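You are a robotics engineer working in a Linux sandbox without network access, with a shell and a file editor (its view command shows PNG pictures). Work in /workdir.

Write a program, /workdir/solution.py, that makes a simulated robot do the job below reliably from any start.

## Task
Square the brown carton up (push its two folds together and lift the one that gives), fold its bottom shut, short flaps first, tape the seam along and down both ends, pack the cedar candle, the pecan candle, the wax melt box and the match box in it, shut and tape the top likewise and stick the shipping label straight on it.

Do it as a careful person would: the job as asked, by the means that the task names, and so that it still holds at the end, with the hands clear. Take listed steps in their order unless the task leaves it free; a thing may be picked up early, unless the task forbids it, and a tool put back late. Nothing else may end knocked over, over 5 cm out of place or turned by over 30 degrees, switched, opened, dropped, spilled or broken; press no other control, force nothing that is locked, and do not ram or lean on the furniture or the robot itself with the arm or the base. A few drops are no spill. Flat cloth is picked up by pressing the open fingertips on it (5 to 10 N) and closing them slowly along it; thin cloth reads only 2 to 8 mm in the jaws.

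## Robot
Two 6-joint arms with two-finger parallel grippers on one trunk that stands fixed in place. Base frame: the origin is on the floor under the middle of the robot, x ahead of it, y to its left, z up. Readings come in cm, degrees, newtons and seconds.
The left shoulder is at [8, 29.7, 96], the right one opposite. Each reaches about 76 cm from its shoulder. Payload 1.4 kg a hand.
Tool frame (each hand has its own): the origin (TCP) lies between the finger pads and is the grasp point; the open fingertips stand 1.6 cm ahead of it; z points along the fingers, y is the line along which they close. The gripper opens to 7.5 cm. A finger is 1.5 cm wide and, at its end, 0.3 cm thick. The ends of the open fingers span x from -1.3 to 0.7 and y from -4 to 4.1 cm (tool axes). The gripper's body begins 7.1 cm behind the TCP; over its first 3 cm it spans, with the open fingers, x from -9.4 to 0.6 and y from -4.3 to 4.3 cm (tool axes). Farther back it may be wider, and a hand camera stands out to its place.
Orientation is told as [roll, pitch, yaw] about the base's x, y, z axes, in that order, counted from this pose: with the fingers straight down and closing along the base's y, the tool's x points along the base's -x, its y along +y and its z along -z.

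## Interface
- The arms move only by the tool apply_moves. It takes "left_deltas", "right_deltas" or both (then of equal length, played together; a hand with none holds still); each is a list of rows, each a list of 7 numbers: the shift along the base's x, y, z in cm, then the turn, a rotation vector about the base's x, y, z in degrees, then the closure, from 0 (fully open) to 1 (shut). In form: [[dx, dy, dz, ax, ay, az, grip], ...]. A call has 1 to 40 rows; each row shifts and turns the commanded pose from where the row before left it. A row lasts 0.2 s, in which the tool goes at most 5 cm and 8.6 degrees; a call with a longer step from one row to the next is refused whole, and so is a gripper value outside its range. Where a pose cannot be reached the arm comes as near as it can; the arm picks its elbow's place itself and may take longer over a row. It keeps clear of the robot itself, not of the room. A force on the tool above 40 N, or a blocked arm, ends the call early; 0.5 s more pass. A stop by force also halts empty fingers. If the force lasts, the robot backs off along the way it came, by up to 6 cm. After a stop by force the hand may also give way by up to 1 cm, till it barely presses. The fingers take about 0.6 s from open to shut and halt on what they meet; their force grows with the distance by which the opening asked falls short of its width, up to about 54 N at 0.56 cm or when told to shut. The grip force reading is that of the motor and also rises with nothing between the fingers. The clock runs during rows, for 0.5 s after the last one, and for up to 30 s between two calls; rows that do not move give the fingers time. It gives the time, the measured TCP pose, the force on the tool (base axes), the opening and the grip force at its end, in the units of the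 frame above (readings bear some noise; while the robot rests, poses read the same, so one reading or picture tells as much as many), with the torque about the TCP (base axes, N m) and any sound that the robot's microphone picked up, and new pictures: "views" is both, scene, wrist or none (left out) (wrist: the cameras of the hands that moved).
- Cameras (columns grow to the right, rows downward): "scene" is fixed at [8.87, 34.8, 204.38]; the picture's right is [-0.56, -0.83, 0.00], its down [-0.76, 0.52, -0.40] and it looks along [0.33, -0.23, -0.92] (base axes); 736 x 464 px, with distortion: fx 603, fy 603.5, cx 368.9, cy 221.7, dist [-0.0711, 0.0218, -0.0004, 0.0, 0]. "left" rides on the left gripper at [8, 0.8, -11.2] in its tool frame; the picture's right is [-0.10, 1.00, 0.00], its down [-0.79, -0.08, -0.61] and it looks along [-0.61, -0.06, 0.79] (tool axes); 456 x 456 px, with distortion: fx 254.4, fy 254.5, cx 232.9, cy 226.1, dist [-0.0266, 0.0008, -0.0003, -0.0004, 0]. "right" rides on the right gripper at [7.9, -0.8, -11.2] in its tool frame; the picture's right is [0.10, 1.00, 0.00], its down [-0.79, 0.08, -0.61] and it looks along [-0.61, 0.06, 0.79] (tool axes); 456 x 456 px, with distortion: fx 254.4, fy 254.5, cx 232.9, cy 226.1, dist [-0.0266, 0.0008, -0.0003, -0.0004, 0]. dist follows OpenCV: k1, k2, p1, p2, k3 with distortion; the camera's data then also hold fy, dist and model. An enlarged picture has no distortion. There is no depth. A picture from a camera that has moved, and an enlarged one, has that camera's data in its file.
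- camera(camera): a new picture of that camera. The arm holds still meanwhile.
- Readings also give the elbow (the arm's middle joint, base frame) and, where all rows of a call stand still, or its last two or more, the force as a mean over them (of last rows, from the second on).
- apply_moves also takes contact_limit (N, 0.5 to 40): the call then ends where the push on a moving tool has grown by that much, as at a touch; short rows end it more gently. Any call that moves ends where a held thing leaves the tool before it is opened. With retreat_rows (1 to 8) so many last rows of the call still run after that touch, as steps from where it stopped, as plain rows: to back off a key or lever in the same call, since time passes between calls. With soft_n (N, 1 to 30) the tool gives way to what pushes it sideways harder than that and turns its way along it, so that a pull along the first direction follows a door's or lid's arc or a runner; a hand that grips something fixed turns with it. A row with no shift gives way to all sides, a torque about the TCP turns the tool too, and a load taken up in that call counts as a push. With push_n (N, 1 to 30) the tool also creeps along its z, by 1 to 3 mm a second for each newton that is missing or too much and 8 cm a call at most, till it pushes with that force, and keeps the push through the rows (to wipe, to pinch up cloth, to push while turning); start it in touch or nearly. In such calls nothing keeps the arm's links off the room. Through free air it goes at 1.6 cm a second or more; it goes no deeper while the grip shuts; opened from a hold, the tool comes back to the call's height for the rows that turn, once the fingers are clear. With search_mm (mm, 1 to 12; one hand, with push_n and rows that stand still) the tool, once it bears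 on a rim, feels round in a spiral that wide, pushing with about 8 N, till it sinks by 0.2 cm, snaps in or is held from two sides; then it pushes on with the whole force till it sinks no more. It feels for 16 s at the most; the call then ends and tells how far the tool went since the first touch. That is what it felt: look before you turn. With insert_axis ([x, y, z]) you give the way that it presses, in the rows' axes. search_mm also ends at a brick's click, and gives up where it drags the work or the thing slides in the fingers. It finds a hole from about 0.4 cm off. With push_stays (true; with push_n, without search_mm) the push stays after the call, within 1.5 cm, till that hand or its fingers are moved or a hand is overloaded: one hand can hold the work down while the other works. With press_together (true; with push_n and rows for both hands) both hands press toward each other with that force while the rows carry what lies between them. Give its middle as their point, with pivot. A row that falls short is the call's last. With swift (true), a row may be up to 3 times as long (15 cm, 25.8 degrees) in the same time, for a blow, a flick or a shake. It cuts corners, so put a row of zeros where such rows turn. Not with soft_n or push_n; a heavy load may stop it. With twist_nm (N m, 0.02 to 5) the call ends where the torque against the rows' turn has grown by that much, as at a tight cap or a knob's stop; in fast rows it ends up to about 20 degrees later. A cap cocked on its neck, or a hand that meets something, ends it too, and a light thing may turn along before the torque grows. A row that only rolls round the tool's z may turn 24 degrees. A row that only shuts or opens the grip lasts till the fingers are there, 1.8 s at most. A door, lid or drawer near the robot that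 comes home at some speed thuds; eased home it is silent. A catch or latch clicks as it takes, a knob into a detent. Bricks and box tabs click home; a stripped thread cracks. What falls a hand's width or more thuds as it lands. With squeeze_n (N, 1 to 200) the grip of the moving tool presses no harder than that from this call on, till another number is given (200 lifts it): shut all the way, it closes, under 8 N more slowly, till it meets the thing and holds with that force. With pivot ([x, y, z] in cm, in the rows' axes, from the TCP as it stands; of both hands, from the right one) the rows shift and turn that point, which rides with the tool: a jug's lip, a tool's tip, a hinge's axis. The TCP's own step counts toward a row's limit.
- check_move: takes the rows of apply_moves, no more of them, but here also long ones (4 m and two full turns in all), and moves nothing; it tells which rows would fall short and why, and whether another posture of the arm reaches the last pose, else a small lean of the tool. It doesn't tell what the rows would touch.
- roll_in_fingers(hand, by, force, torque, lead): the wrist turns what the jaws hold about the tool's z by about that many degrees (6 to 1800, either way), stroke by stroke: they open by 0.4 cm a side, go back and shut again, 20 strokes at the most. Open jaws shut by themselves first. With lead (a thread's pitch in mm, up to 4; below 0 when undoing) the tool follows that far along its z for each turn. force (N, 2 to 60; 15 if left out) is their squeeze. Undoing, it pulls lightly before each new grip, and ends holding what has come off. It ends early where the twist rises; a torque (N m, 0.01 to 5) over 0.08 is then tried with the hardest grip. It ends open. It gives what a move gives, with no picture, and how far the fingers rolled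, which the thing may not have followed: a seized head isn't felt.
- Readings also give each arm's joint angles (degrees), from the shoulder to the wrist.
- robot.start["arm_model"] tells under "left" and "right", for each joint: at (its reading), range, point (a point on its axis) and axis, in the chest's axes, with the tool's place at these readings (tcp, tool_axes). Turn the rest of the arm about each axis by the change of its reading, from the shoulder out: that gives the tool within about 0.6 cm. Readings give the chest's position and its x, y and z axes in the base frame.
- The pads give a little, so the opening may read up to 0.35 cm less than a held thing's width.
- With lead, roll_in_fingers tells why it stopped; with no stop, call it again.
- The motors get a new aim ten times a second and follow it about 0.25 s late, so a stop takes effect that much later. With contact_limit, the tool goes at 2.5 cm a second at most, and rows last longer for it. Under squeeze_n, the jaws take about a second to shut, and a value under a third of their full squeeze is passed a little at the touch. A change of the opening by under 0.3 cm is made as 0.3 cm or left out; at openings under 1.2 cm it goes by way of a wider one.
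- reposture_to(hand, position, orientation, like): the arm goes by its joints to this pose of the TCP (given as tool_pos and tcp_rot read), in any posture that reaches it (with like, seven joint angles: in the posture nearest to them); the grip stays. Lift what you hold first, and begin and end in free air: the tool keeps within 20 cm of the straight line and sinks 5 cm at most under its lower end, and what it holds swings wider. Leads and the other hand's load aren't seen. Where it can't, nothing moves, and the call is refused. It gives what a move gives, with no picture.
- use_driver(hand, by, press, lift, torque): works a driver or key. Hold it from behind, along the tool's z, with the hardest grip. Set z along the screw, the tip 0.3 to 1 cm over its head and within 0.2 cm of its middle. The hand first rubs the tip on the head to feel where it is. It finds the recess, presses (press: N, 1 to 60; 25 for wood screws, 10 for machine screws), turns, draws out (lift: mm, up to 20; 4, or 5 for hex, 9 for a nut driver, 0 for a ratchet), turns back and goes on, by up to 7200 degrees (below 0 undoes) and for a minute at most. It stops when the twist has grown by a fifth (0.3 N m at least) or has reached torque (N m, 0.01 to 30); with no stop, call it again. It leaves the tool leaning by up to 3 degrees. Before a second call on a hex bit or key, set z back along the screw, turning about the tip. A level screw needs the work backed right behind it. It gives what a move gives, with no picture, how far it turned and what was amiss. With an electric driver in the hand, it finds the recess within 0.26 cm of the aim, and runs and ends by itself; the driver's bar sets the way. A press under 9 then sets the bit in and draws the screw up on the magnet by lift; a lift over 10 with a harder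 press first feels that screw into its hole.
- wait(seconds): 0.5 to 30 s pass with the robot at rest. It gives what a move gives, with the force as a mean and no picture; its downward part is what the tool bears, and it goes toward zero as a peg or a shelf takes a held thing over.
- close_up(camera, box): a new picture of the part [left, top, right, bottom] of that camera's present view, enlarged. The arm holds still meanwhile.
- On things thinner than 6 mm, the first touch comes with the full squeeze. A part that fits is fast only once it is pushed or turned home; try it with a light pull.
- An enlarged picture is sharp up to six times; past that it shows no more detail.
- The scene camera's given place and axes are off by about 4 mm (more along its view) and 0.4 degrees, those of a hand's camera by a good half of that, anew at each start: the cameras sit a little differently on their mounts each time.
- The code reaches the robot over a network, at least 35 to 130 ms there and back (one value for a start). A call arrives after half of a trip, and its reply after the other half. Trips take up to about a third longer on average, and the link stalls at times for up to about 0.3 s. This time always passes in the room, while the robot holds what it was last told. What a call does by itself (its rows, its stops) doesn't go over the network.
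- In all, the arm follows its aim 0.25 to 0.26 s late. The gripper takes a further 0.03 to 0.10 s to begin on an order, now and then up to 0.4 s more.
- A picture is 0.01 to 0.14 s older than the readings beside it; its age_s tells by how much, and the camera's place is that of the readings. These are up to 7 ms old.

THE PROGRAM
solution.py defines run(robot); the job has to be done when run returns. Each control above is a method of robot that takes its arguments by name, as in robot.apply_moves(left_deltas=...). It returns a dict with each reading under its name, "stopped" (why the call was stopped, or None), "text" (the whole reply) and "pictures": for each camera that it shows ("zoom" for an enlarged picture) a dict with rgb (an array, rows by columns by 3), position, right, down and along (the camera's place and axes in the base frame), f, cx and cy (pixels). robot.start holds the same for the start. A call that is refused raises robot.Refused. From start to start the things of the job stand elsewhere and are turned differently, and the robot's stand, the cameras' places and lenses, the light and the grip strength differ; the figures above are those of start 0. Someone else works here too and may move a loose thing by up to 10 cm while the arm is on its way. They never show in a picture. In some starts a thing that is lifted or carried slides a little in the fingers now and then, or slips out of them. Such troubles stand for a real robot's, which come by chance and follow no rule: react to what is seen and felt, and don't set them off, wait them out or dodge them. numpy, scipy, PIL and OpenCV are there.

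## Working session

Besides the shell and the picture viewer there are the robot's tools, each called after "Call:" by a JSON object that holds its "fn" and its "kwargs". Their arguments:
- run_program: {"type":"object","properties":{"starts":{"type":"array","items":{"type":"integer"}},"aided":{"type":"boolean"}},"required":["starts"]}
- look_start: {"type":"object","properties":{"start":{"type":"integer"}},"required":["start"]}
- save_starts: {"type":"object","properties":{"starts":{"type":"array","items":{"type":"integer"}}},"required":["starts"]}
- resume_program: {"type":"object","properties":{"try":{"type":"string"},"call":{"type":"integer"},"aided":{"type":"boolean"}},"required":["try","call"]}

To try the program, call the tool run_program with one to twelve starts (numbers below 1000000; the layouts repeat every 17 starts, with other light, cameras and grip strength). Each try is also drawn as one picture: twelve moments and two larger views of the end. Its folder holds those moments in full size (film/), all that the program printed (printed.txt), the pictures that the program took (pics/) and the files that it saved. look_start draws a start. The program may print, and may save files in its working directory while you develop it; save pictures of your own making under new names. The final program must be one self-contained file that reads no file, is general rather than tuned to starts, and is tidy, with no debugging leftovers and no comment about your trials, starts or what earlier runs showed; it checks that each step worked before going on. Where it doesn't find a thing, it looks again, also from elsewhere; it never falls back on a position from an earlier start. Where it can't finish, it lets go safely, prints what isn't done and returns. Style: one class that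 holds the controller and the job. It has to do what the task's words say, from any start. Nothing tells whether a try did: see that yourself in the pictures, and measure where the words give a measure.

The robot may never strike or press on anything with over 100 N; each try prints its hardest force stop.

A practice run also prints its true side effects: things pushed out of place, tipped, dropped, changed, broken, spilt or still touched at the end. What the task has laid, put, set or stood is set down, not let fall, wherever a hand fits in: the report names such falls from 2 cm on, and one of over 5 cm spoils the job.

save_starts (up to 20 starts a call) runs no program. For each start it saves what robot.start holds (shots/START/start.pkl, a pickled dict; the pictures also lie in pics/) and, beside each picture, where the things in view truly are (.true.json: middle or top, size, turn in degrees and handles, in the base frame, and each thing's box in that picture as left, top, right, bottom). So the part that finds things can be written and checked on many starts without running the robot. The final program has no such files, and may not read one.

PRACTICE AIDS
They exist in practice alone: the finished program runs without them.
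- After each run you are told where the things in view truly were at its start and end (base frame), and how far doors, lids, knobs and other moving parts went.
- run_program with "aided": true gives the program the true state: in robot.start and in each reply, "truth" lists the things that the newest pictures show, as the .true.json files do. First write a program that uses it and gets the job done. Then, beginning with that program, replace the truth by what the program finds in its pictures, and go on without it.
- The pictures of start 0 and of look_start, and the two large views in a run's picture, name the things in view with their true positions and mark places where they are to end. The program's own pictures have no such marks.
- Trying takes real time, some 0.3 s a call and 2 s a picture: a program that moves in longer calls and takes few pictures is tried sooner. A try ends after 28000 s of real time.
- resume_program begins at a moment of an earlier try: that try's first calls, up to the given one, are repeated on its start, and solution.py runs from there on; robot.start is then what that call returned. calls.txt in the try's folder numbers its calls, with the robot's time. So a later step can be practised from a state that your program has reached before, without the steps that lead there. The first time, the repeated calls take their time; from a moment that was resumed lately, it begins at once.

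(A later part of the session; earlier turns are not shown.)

View /workdir/dev/o.png

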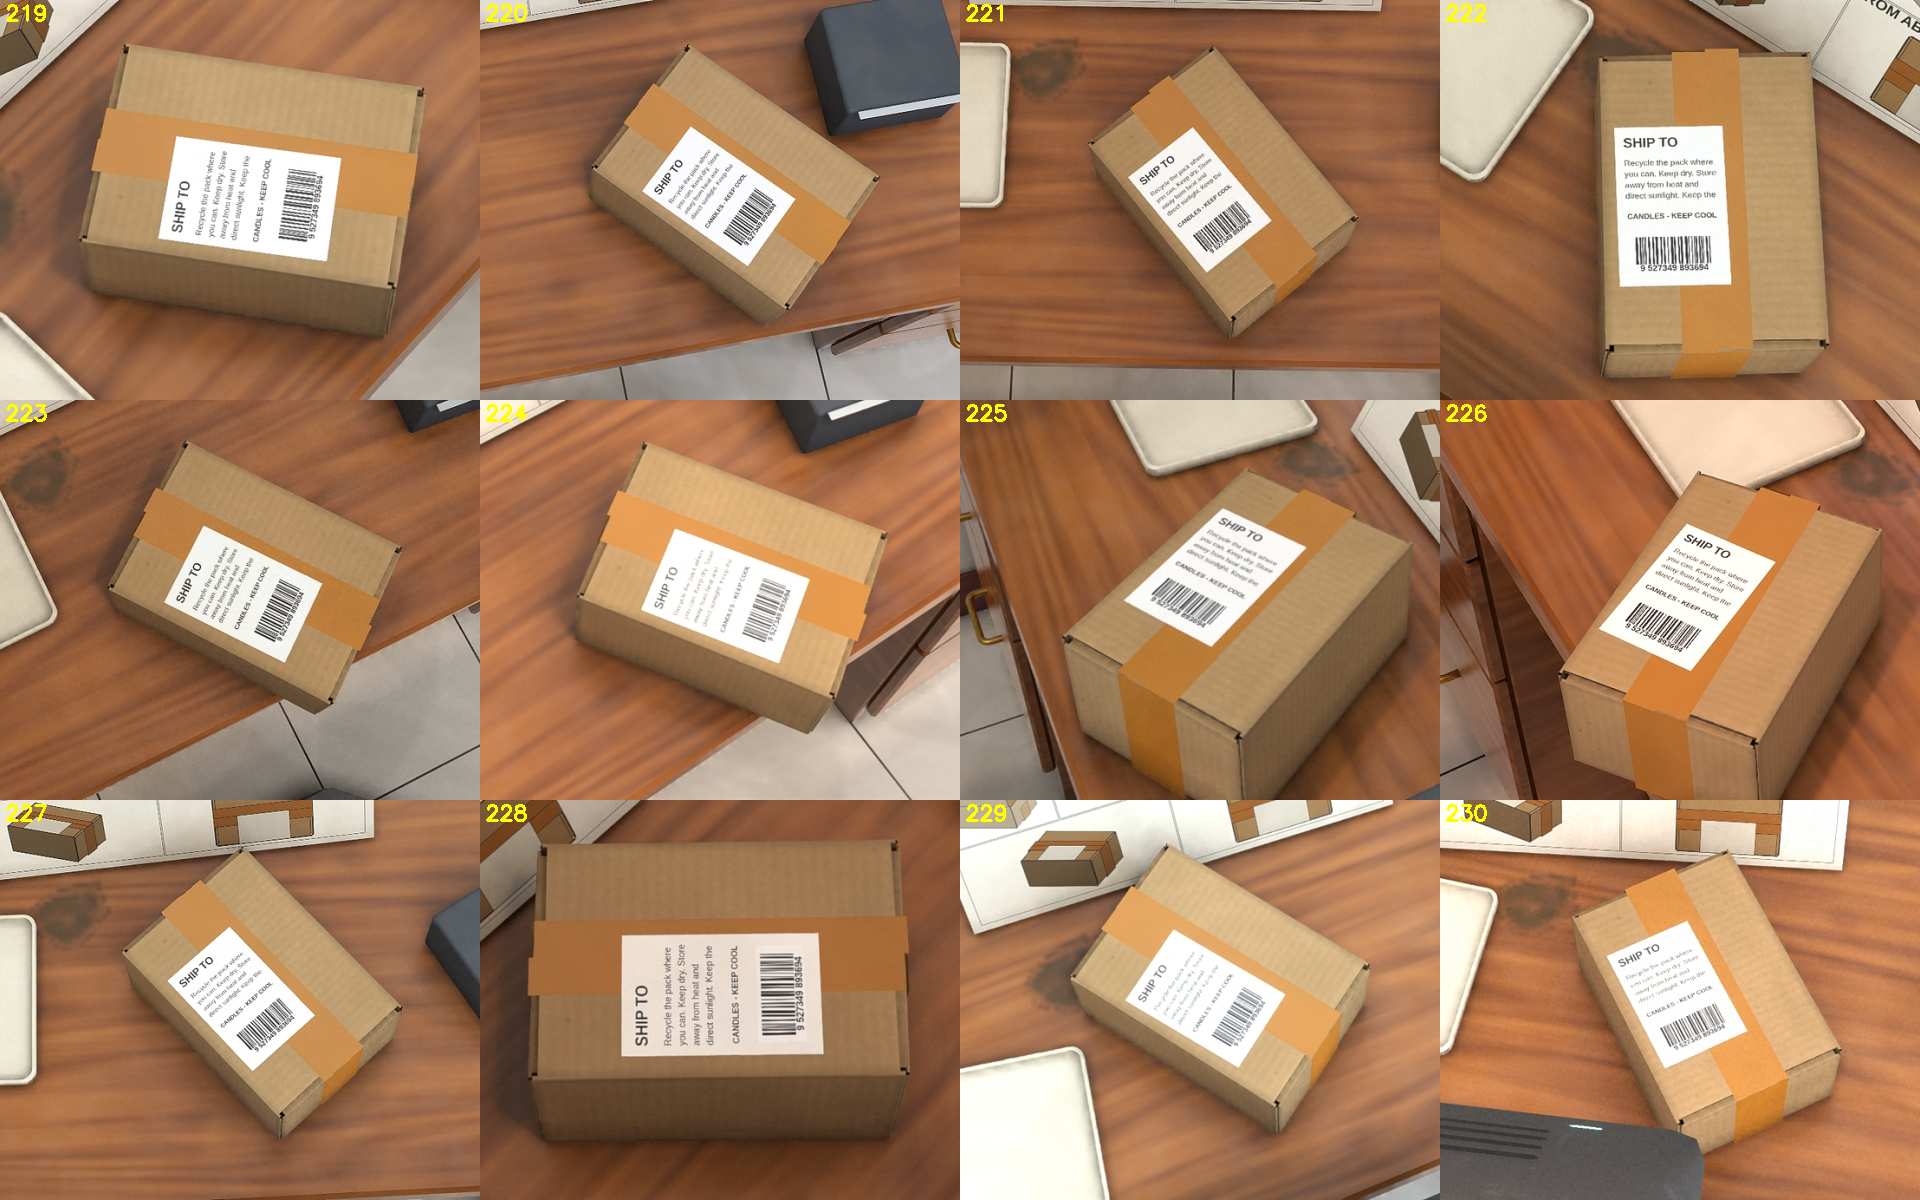

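```bash
cd /workdir && ls runs/102_start226/pics | grep png | sort -n | tail -14; sed -n 685,722p runs/102_start226/calls.txt | tr '\n' ';'; cat dev/pics.py; cat dev/b.sh; cat dev/full.py; cat dev/lib.py
```

```text
720_zoom.png
721_zoom.png
723_right.png
725_left.png
732_left.png
739_left.png
749_zoom.png
762_zoom.png
763_zoom.png
782_zoom.png
789_zoom.png
795_zoom.png
801_zoom.png
802_zoom.png
685 1381.4 s apply_moves;686 1387.5 s apply_moves;687 1388.4 s apply_moves;688 1388.5 s close_up;689 1389.5 s apply_moves;690 1390.8 s apply_moves;691 1391.8 s apply_moves;692 1393.1 s apply_moves;693 1394.1 s apply_moves;694 1395.0 s apply_moves;695 1396.6 s apply_moves;696 1398.1 s apply_moves;697 1402.7 s apply_moves;698 1407.2 s apply_moves;699 1408.1 s apply_moves;700 1408.2 s close_up;701 1408.7 s close_up;702 1410.6 s apply_moves;703 1411.5 s apply_moves;704 1412.7 s apply_moves;705 1414.2 s apply_moves;706 1415.2 s apply_moves;707 1417.0 s apply_moves;708 1418.7 s apply_moves;709 1420.3 s apply_moves;710 1423.8 s apply_moves;711 1424.7 s apply_moves;712 1427.3 s apply_moves;713 1428.6 s apply_moves;714 1431.4 s apply_moves;715 1433.5 s apply_moves;716 1434.6 s apply_moves;717 1440.9 s apply_moves;718 1442.1 s apply_moves;719 1445.8 s apply_moves;720 1445.9 s close_up;721 1454.9 s apply_moves;722 1463.5 s apply_moves;exec(open('/workdir/dev/lib.py').read())
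run=sys.argv[1]; h=330; cols=4; ims=[]
for a in sys.argv[2:]:
    if a[0]=='h': h=int(a[1:])
    elif a[0]=='c': cols=int(a[1:])
for a in sys.argv[2:]:
    if a[0] in 'hc': continue
    i=np.array(Image.open(sorted(glob.glob(f'{rundir(run)}/film/{a[1:]}*'))[0]).convert('RGB')) if a[0]=='f' else load(run,a)['rgb']
    i=cv2.resize(i,(int(i.shape[1]*h/i.shape[0]),h),interpolation=cv2.INTER_AREA); cv2.putText(i,a,(2,14),0,.5,(255,255,0)); ims.append(i)
rows=[np.hstack(ims[k:k+cols]) for k in range(0,len(ims),cols)]
save(*rows,cols=1)
#!/bin/bash
# b.sh experiment.py [RUN:mark]
cd /workdir; cat src/p[0-8]*.py src/dev.py "$1" > solution.py
if [ -n "$2" ]; then python3 - "$2" >> solution.py <<'PY'
import sys,glob,pickle,zlib,base64
r,m=sys.argv[1].split(':'); d=sorted(glob.glob('/workdir/runs/*'))[-1] if r=='L' else sorted(glob.glob(f'/workdir/runs/{r.replace(".","_start")}*'))[0]
b=pickle.load(open(d+'/marks.pkl','rb'))[m]; print('STATE=',base64.b85encode(zlib.compress(b)))
print('resume',d.split('/')[-1],pickle.loads(b)['n'],file=sys.stderr)
PY
fi
python3 -c "import ast;ast.parse(open('solution.py').read())"
QUIET=True
def experiment(c):
    c.do_job()
import os,sys,json,glob,pickle
from PIL import Image
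for f in sorted(glob.glob('/workdir/src/p[0-8]*.py')): pass
exec(''.join(open(f).read() for f in sorted(glob.glob('/workdir/src/p[0-8]*.py')))+open('/workdir/src/dev.py').read())
def rundir(run): return sorted(glob.glob('/workdir/runs/*'))[-1] if run=='L' else (run if '/' in run else sorted(glob.glob(f'/workdir/runs/{run.replace(".","_start")}*'))[0])
def load(run,name):
    d=rundir(run); f=sorted(glob.glob(f'{d}/pics/{name}*.png'))[0][:-4]
    p=json.load(open(f+'.json')); p={k:(np.array(v) if isinstance(v,list) else v) for k,v in p.items()}
    p['rgb']=np.array(Image.open(f+'.png').convert('RGB')); return p
def ortho(pic,x0,x1,y0,y1,z,k=40,grid=1,M=np.eye(4)):
    xs=x1-(np.arange(int((x1-x0)*k))+.5)/k; ys=y1-(np.arange(int((y1-y0)*k))+.5)/k
    P=apply(M,np.stack(np.broadcast_arrays(xs[:,None],ys[None,:],z),-1))
    uv=project(pic,P).astype(np.float32)
    im=cv2.remap(pic['rgb'],uv[...,0],uv[...,1],cv2.INTER_CUBIC)
    if grid:
        for x in range(int(np.ceil(x0)),int(x1)+1):
            if x%grid: continue
            cv2.putText(im,str(x),(0,int((x1-x)*k)+4),0,.35,(255,255,0))
            for y in range(int(np.ceil(y0)),int(y1)+1):
                if y%grid==0: cv2.circle(im,(int((y1-y)*k),int((x1-x)*k)),1,(0,255,255),-1)
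        for y in range(int(np.ceil(y0)),int(y1)+1):
            if y%grid==0: cv2.putText(im,str(y),(int((y1-y)*k)-7,10),0,.35,(255,255,0))
    return im
def save(*ims,out='/workdir/dev/o.png',cols=None,s=1):
    if s!=1: ims=[cv2.resize(i,None,fx=s,fy=s,interpolation=cv2.INTER_AREA if s<1 else cv2.INTER_CUBIC) for i in ims]
    cols=cols or len(ims); h=max(i.shape[0] for i in ims); w=max(i.shape[1] for i in ims)
    W=np.zeros((h*((len(ims)+cols-1)//cols),w*cols,3),np.uint8)
    for j,i in enumerate(ims):
        if i.ndim==2: i=np.dstack([i]*3)
        W[(j//cols)*h:(j//cols)*h+i.shape[0],(j%cols)*w:(j%cols)*w+i.shape[1]]=i
    Image.fromarray(W).save(out)
def truth_of(i):
    Tt={}
    for c in ['scene','left','right']:
        for t in json.load(open(f'/workdir/shots/{i}/pics/000_{c}.true.json'))['things']: Tt[t['name']]=t
    return Tt
OFF={0:(0,0),1:(-10,-5),2:(5,-5),3:(5,5),4:(0,5),5:(5,-5),6:(-5,0),7:(-5,0),8:(-10,-5),9:(-10,0),10:(0,-5),11:(-5,-5),12:(-5,5),13:(-5,5),14:(-10,-5),15:(0,-5),16:(0,10)}
def overlay(pic,boxes,im=None,col=None,sp=.4):
    im=pic['rgb'].copy() if im is None else im
    n,l,nr,o=visible_edges({"balls":np.zeros((0,4)),**pic},boxes,sp)
    for p,oo in zip(project(pic,on_boxes(boxes,n,l)),o): cv2.circle(im,(int(p[0]*16),int(p[1]*16)),10,col or ((0,255,0) if oo else (0,200,255)),-1,cv2.LINE_AA,4)
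    return im
def shot(i,cam='scene'):
    st=pickle.load(open(f'/workdir/shots/{i}/start.pkl','rb')); p=st['pictures'][cam]
    return {k:np.array(v) if isinstance(v,list) else v for k,v in p.items()},st
def logged(run):
    out={}
    for r in pickle.load(open(rundir(run)+'/replies.pkl','rb')):
        if 'pic' in r: r['pic']['rgb']=cv2.imdecode(r['pic']['rgb'],1)
        out[r['n']]=r
    return out
def show(run,ns,h=400,cols=3):
    L=logged(run); al=[n for n in L if 'pic' in L[n]]; ims=[]
    for n in ns:
        n=al[n] if n<0 else min(al,key=lambda a:abs(a-n)); i=L[n]['pic']['rgb']; i=cv2.resize(i,(int(i.shape[1]*h/i.shape[0]),h),interpolation=cv2.INTER_AREA)
        cv2.putText(i,str(n),(2,14),0,.5,(255,255,0)); ims.append(i)
    save(*ims,cols=min(cols,len(ims)))
def ctl(run,mark):
    class Dry: pass
    c=Dev.__new__(Dev); c.__dict__.update(pickle.loads(pickle.load(open(rundir(run)+'/marks.pkl','rb'))[mark])); c.dry=True; return c
def trueK(r):
    c=Dev.__new__(Dev); c.now={t['name']:t for t in r['truth']}; return c.K(),c.lw()
def dryctl(i):
    import io,contextlib
    g=dict(globals()); g['ns']={}; src=open('/workdir/dev/dry.py').read(); exec(src[src.index('class Dry'):src.index('if __name__')],g)
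    d=g['Dry'](i); c=DryDev(d); c.verbose=False
    with contextlib.redirect_stdout(io.StringIO()): c.survey()
    return c
```

```bash
cd /workdir && cat src/p5_fold.py
```

```text
    # ---- folding the flaps

    def folding_styles(self, flap, angles):
        """For each hand: how much room it has to take this flap through these angles, and in which style."""
        (wall, end), K = flap, self.carton
        half, name = WALLS[wall] / 2 - 2, f'carton {wall} {end}'
        styles = np.array(list(itertools.product(np.linspace(-half, half, 7), range(0, 360, 10), (0, 5, 10), (5, 12, 20), (-20, 0, 20))))
        styles = styles[np.abs(cos(styles[:, 1])) > .45]
        paths = np.stack([palm_pose(K, end, wall, styles, angle) for angle in (angles[0], *angles)], 1)
        paths[:, 0, 2, 3] += 3
        touched = [carton_plates(K, {flap: angle})[name] for angle in (angles[0], *angles)]
        cost = np.abs(styles - (0, 0, 3, 8, 0)) @ (.04, 0, .03, .02, .01) + .6 * sin(styles[:, 1]) ** 2
        scores = {hand: np.minimum(self.rooms(hand, paths, 0, [name], touched, 6)[0], 1.2) - cost for hand in SIDE}
        return {hand: (score.max(), styles[score.argmax()]) for hand, score in scores.items()}

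    def fold(self, flap):
        """Lays the fingers flat on a flap's edge and strokes it over, pressing so that the carton stays in place."""
        wall, end = flap
        angles = np.linspace(self.folds.get(flap, 0), 84, 6)
        palm = lambda angle: palm_pose(self.carton, end, wall, style, angle)
        for _ in self.till_still():
            found = self.folding_styles(flap, angles)
            hand = max(SIDE, key=lambda hand: found[hand][0])
            room, style = found[hand]
            self.log_(f'fold {wall} {hand}', style, [found[hand][0] for hand in SIDE])
            if room < -2:
                raise RuntimeError(f'no room to fold the {wall} flap')
            self.park(OTHER[hand], self.carton[:3, 3])
            self.travel(hand, shifted(palm(angles[0]), 3 * Z), gap=0)
        inward = (self.carton @ flap_frame(wall, end))[:3, 1]
        self.move(hand, shifted(palm(angles[0]), 1.3 * Z), step=1)
        offset = self.lag(hand) * (.7, .7, 0)
        for angle in angles:
            push = WALLS[wall] / LENGTH * np.interp(angle, [0, 20, 60], [13, 14, 9])
            slant = np.interp(angle, [-10, 0, 20, 45, 85], [13, 5, 15, 15, 0])
            at = shifted(palm(angle), offset)
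            self.move(hand, loaded(hand, at, push * (inward * sin(slant) - Z * cos(slant)), apply(at, PALM)), step=.6, turn=3)
            self.note_(int(angle), hs=[hand])
        self.move(hand, palm(70), palm(55), shifted(palm(40), 2 * Z), step=1.2)
        self.place_carton(self.carton, {flap: 46})
        self.carton_moved(flaps=[flap], doubt=3)

    def crease(self, flap):
        """Pinches a half-folded flap against the inside of its wall, so that it springs back no farther than level."""
        styles = np.array(list(itertools.product(range(-4, 5), range(-35, 36, 7), (-45, -35, -25, -12, 0, 12, 25), (0, 180))))
        for _ in self.till_still():
            paths = [creasing_path(self.carton, flap, style) for style in styles]
            scores = {hand: np.minimum(self.rooms(hand, paths, 4, ('carton left', 'carton right'))[0], 2)
                      - np.abs(styles) @ (.03, .015, .007, 0) for hand in SIDE}
            hand = max(SIDE, key=lambda hand: scores[hand].max() + .3 * (hand == flap[0]))
            if scores[hand].max() < -2:
                raise RuntimeError(f'no room to crease the {flap[0]} flap')
            above, near, *down, pinched = paths[scores[hand].argmax()]
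            self.log_(f'crease {hand}', styles[scores[hand].argmax()], [scores[hand].max() for hand in SIDE])
            self.park(OTHER[hand], self.carton[:3, 3])
            self.travel(hand, above, gap=6)
        self.move(hand, near, step=1.5)
        lag = self.lag(hand)
        for part in down[1:-1], down[-1:]:
            self.move(hand, *(loaded(hand, shifted(M, lag), -5 * Z) for M in part), step=.8)
            # Fingers that sink past the flap's edge would catch behind it.
            lag[2] += np.clip(apply(part[-1], FINGERTIP)[2] - self.tip(hand)[2] - .3, 0, 1.5)
        self.note_('astride', hs=[hand])
        creased = self.tip(hand)[2] < apply(pinched, FINGERTIP)[2] + 2
        if creased:
            any(self.move(hand, loaded(hand, shifted(pinched, lag), -5 * Z), gap=0, step=.3, hold=5, squeeze_n=25) for _ in range(3))
            self.note_('pinched', hs=[hand])
            creased = .55 < self.gap(hand) < 2.2
            if self.gap(hand) >= 2.2:
                # The fingers have met something under the flap, but have bent it far down all the same.
                self.place_carton(self.carton, {flap: 78})
        self.move(hand, shifted(down[-1], lag), gap=6, step=.4)
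        self.move(hand, *down[-2::-1], above, step=1.5)
        if creased:
            self.place_carton(self.carton, {flap: 90})
        else:
            self.park(hand, self.carton[:3, 3])
        self.carton_moved(flaps=[flap] * (not creased), doubt=3)

    def fold_shut(self, end):
        """Stands the carton with this end up, and folds that end's flaps in, the short ones first."""
        place, flaps = self.work_place(end), [(wall, end) for wall in (*SIDE, *LONG_WALLS)]
        tries = dict.fromkeys(flaps, 0)
        enough = lambda flap: 35 if flap[0] in LONG_WALLS else np.interp(tries[flap], [2, 4], [80, 52])
        while flap := next((flap for flap in flaps if self.folds.get(flap, 0) <= enough(flap)), None):
            if tries[flap] == 5:
                raise RuntimeError(f'the {flap[0]} flap does not stay folded')
            self.stand_carton(place, 6 if flap[0] != 'left' and tries[flap] < 2 else 2.5 + min(tries[flap], 1))
            tries[flap] += 1
            (self.fold if self.folds.get(flap, 0) <= 35 else self.crease)(flap)
            if flap[0] in LONG_WALLS and self.folds[flap] <= enough(flap):
                self.clear_hands()
                for short in flaps[:2]:
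                    self.carton_moved(flaps=[short])
            elif self.folds[flap] < 15 and all(self.folds.get(long, 0) < 20 for long in flaps[2:]):
                # A long flap that leans inward bars the short ones' way.
                self.draw_square(self.carton, 20 + 3 * tries[flap])
                self.place_carton(self.carton, dict.fromkeys(flaps[2:], -5))
                self.see_tumbled(self.carton)
```

```bash
cd /workdir && python3 dev/pics.py 102.226 749 762 763 782 801 802 h450 c3 && cp dev/o.png dev/o1.png; ls runs/102_start230/pics | grep png | sort -n | awk -F_ '$1>100 && $1<520' | tr '\n' ' '
```

```text
102_zoom.png 107_zoom.png 120_zoom.png 124_zoom.png 131_zoom.png 138_zoom.png 149_zoom.png 153_zoom.png 161_zoom.png 166_zoom.png 176_zoom.png 181_zoom.png 182_right.png 189_zoom.png 190_right.png 195_zoom.png 205_zoom.png 209_zoom.png 210_zoom.png 214_zoom.png 226_zoom.png 232_zoom.png 241_zoom.png 245_zoom.png 246_zoom.png 249_zoom.png 261_zoom.png 266_zoom.png 276_zoom.png 279_zoom.png 280_zoom.png 284_zoom.png 295_zoom.png 301_zoom.png 310_zoom.png 313_zoom.png 314_zoom.png 318_zoom.png 329_zoom.png 335_zoom.png 344_zoom.png 347_zoom.png 348_zoom.png 350_zoom.png 354_zoom.png 365_zoom.png 371_zoom.png 380_zoom.png 383_zoom.png 384_zoom.png 387_zoom.png 396_zoom.png 399_zoom.png 400_zoom.png 403_zoom.png 415_zoom.png 419_zoom.png 429_zoom.png 432_zoom.png 433_zoom.png 436_zoom.png 447_zoom.png 453_zoom.png 462_zoom.png 465_zoom.png 466_zoom.png 469_zoom.png 481_zoom.png 486_zoom.png 496_zoom.png 499_zoom.png 500_zoom.png 502_zoom.png 504_zoom.png 513_zoom.png 516_zoom.png 517_zoom.png 
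```

View /workdir/dev/o1.png

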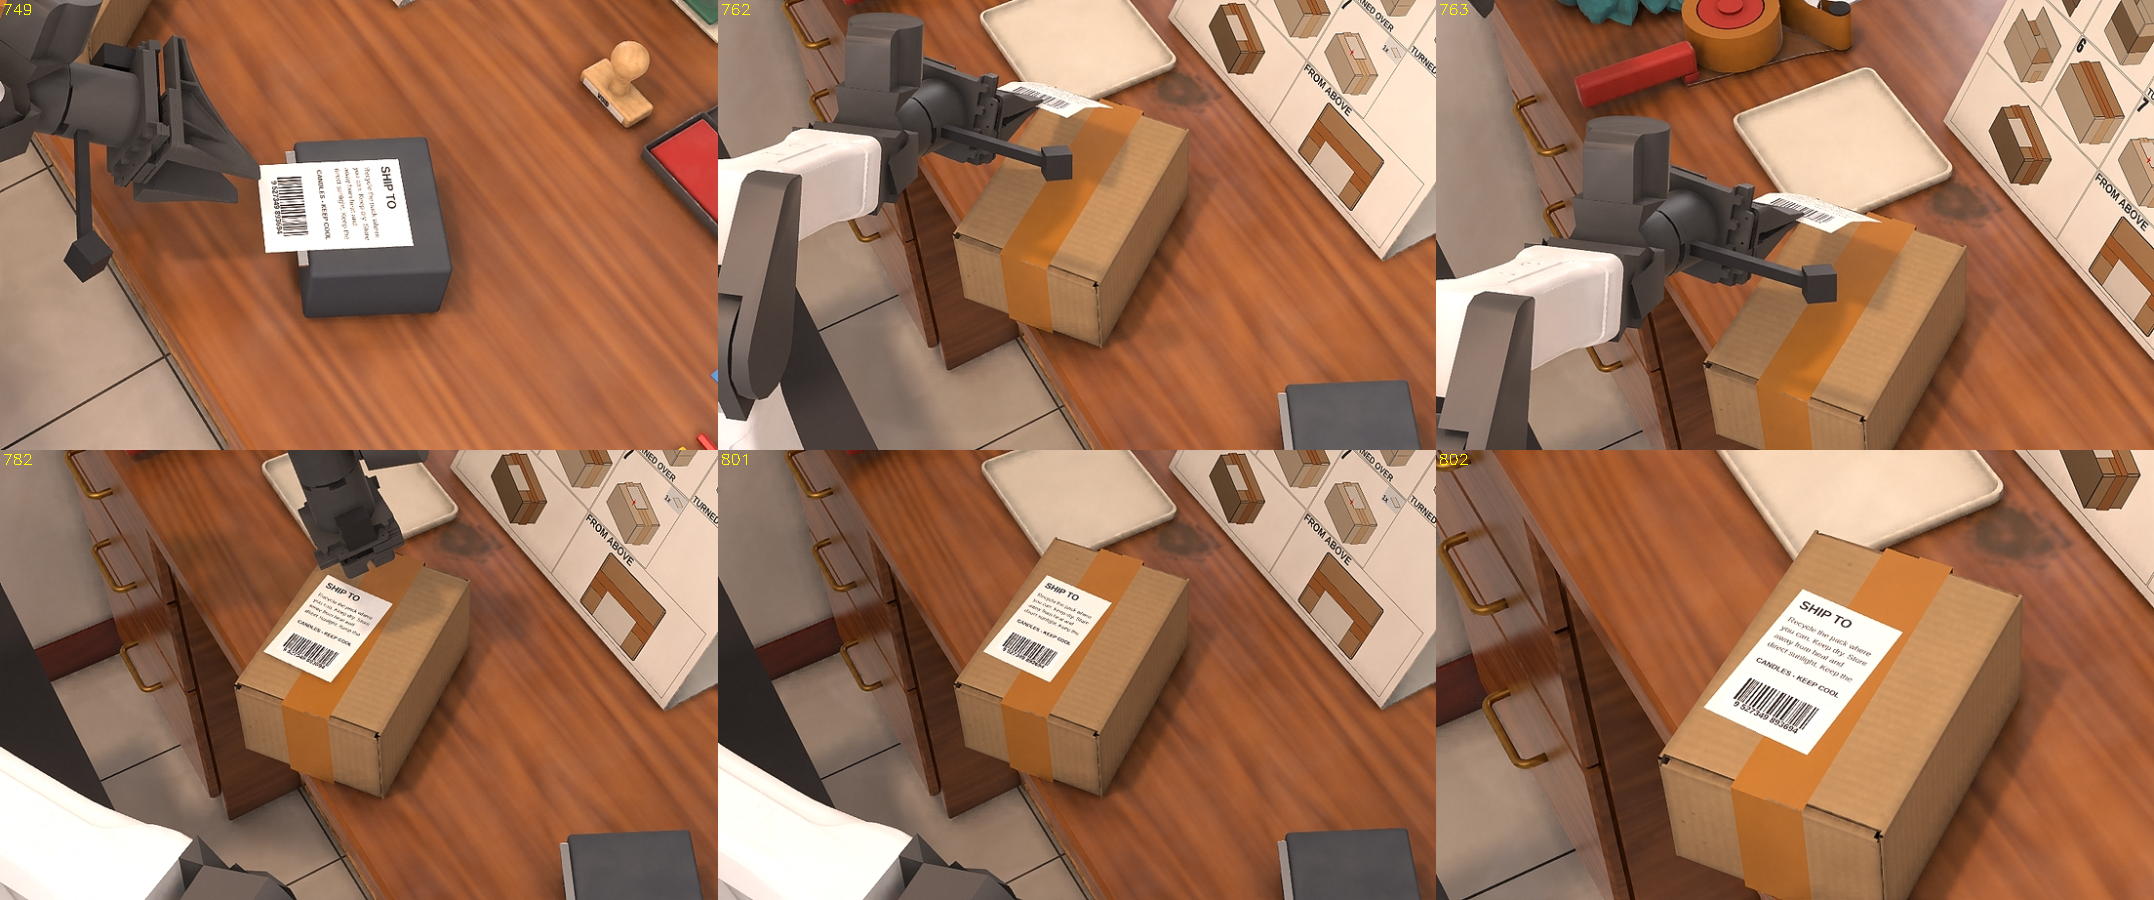

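```bash
cd /workdir && for d in runs/09[0-9]_* runs/10[01]_*; do s=${d##*start}; if [ -f $d/log.txt ] && grep -aq "label lies" $d/log.txt; then echo "L$((s%17)) $(basename $d) $(grep -ao '<held: [^>]*>' $d/log.txt | tr '\n' ' ') $(grep -ao '<label lies: [^>]*>' $d/log.txt)"; fi; done | sort -V
```

```text
L0 101_start204 <held: [85] 0.3 0.1 0.4>  <label lies: [0.1 0.3 0.0]-0 0.0>
L1 100_start205 <held: [83] -0.2 0.3 2.9>  <label lies: [-0.4 0.1 0.0]-0 0.0>
L2 100_start189 <held: [32] > <held: [85] >  <label lies: [-0.6 -0.4 0.0]0 0.0>
L2 101_start206 <held: [87] 0.4 0.1 0.7>  <label lies: [0.1 -0.3 0.0]-0 0.0>
L3 101_start207 <held: [87] 0.1 0.3 1.4>  <label lies: [-0.1 0.4 0.0]1 0.0>
L4 101_start208 <held: [91] -0.1 0.5 0.3>  <label lies: [-0.2 0.2 0.0]1 0.0>
L5 101_start209 <held: [88] 0.4 0.0 0.9>  <label lies: [-0.2 0.2 0.0]1 0.0>
L6 101_start210 <held: [100] 0.0 -0.2 1.1>  <label lies: [-0.1 0.2 0.0]-0 0.0>
L7 101_start211 <held: [87] 0.5 -0.1 1.9>  <label lies: [-0.2 0.1 0.0]1 0.0>
L8 101_start212 <held: [88] -0.4 -0.2 -0.8>  <label lies: [-0.3 0.0 0.0]1 0.0>
L9 100_start213 <held: [86] -0.1 0.0 1.0>  <label lies: [-0.2 0.0 0.0]0 0.0>
L10 101_start214 <held: [86] 0.1 0.1 0.2>  <label lies: [-0.4 0.0 0.0]0 0.0>
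L11 101_start215 <held: [85] 0.1 0.2 1.9>  <label lies: [-0.3 0.2 0.0]1 0.0>
L12 100_start199 <held: [97] 0.1 0.0 0.4>  <label lies: [-0.3 -0.3 0.0]1 0.0>
L13 101_start217 <held: [91] 0.1 0.2 -0.1>  <label lies: [-0.2 0.0 0.0]-0 0.0>
L14 100_start201 <held: [86] >  <label lies: [-0.6 -0.2 0.0]0 0.0>
L14 101_start218 <held: [88] >  <label lies: [-0.5 -0.1 0.0]1 0.0>
L15 100_start202 <held: [97] 0.1 0.0 -0.1>  <label lies: [-0.1 0.0 0.0]1 0.0>
L16 100_start203 <held: [85] 0.3 0.4 0.9>  <label lies: [0.0 0.1 0.0]0 0.0>
```

```bash
cd /workdir && python3 dev/pics.py 102.230 120 124 138 153 166 181 189 195 205 209 210 214 226 232 241 245 h330 c4
```

```text
(no output)
```

View /workdir/dev/o.png

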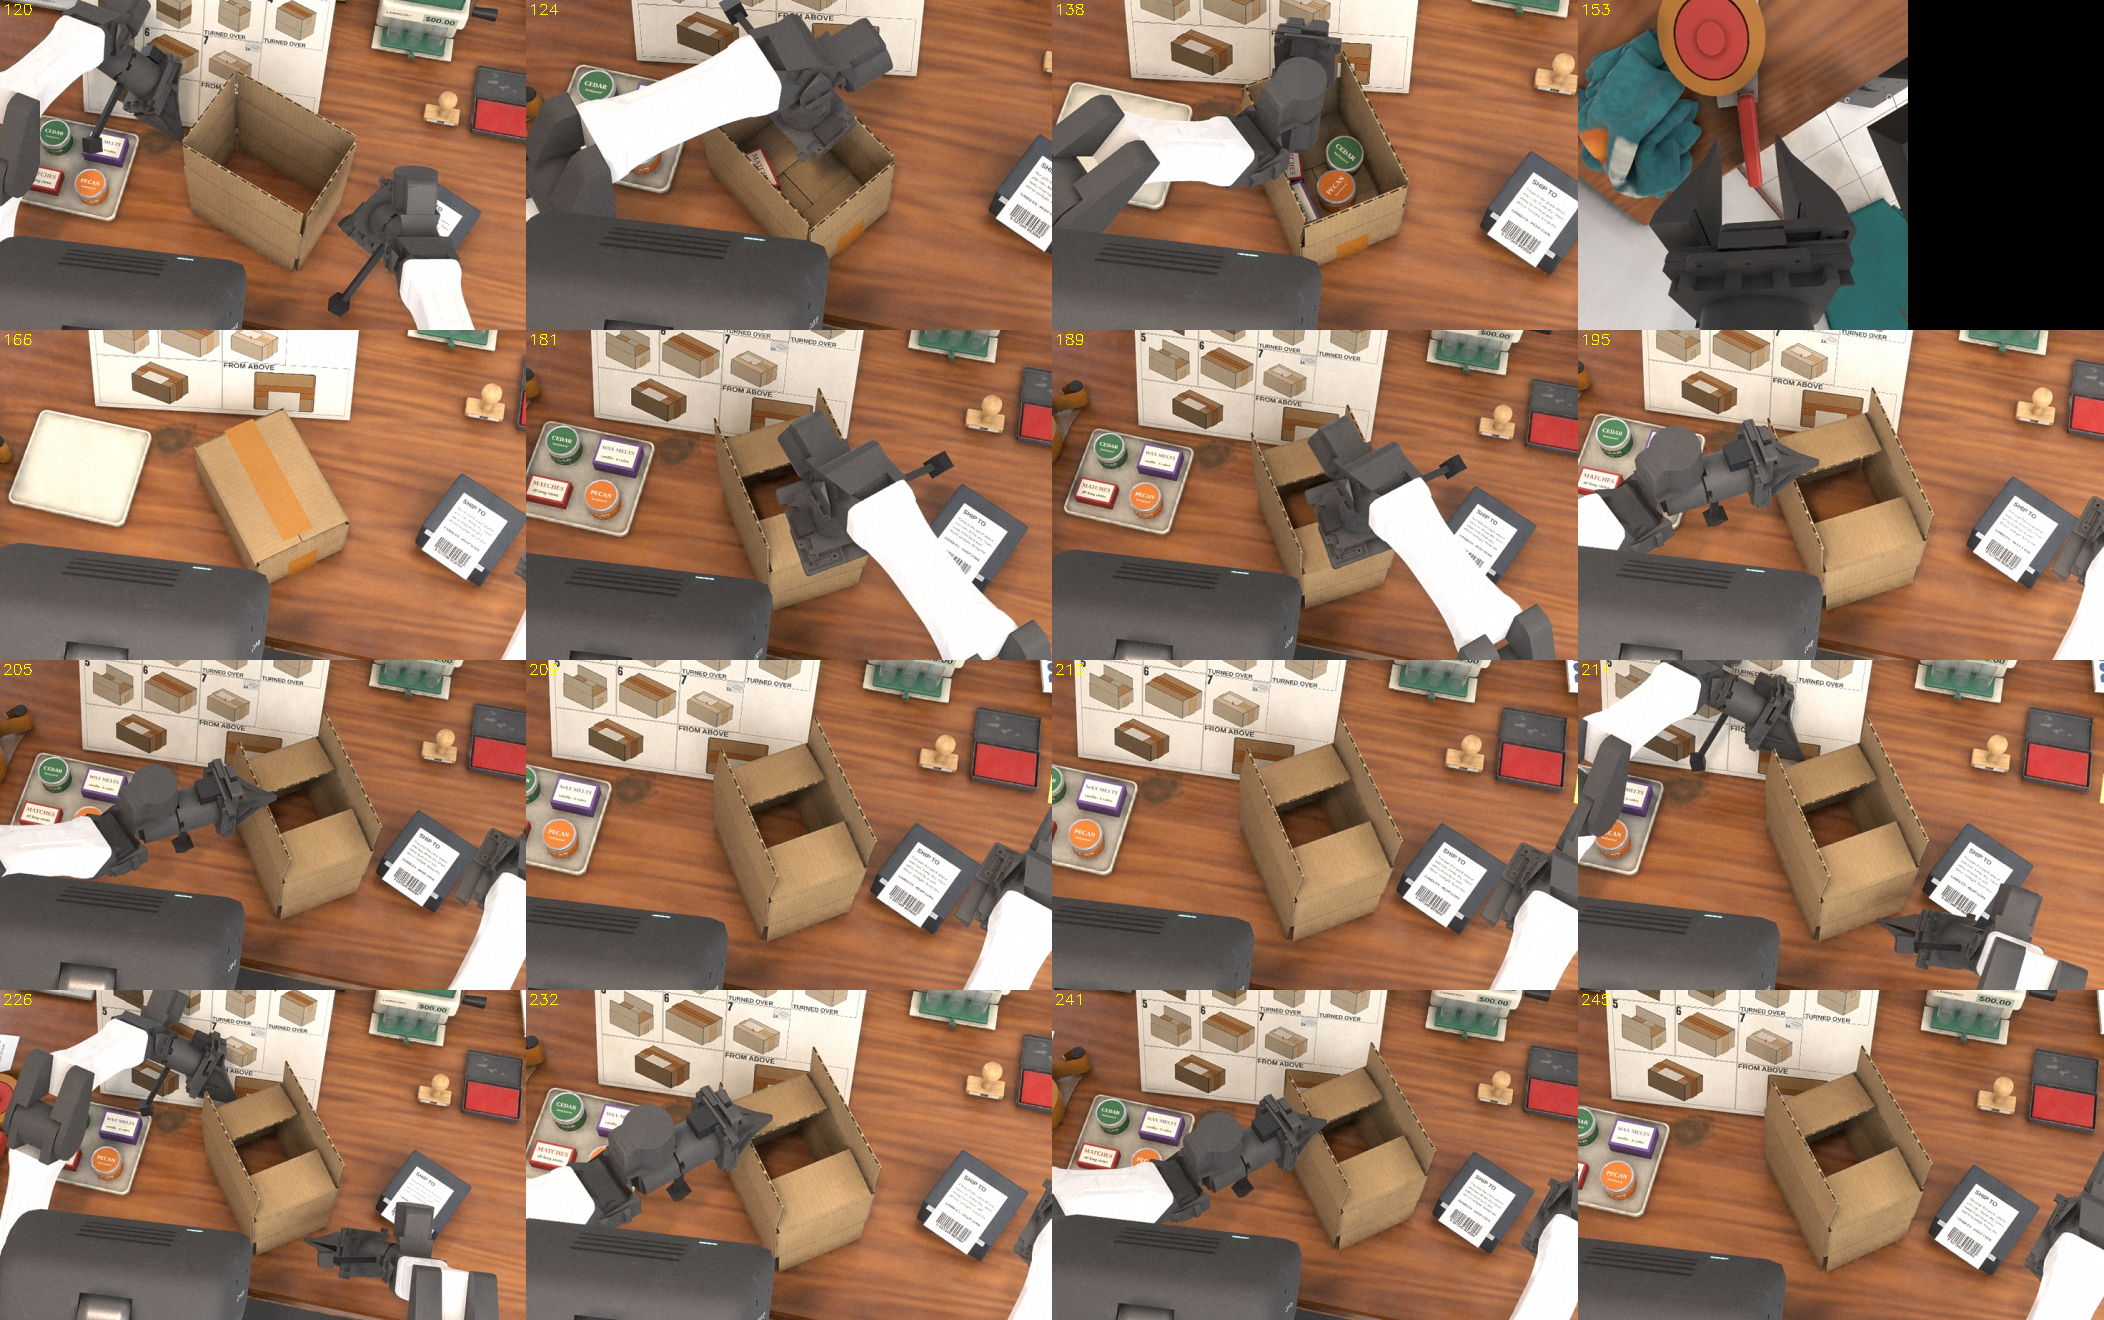

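```bash
cd /workdir && ls runs/102_start230/pics | grep png | sort -n | awk -F_ '$1>960 && $1<1100' | tr '\n' ' '; python3 dev/pics.py 102.230 149_ 161_ 176_ 182_ 190_ 209_ 245_ 279_ 313_ h520 c3
```

```text
964_zoom.png 967_zoom.png 968_zoom.png 972_zoom.png 983_zoom.png 990_zoom.png 991_left.png 999_zoom.png 1000_left.png 1003_zoom.png 1012_zoom.png 1016_zoom.png 1025_zoom.png 1029_left.png 1035_left.png 1042_left.png 1050_zoom.png 1051_right.png 1056_zoom.png 1057_right.png 1059_left.png 1080_zoom.png 1081_zoom.png 1084_zoom.png 1088_zoom.png 1091_left.png 
```

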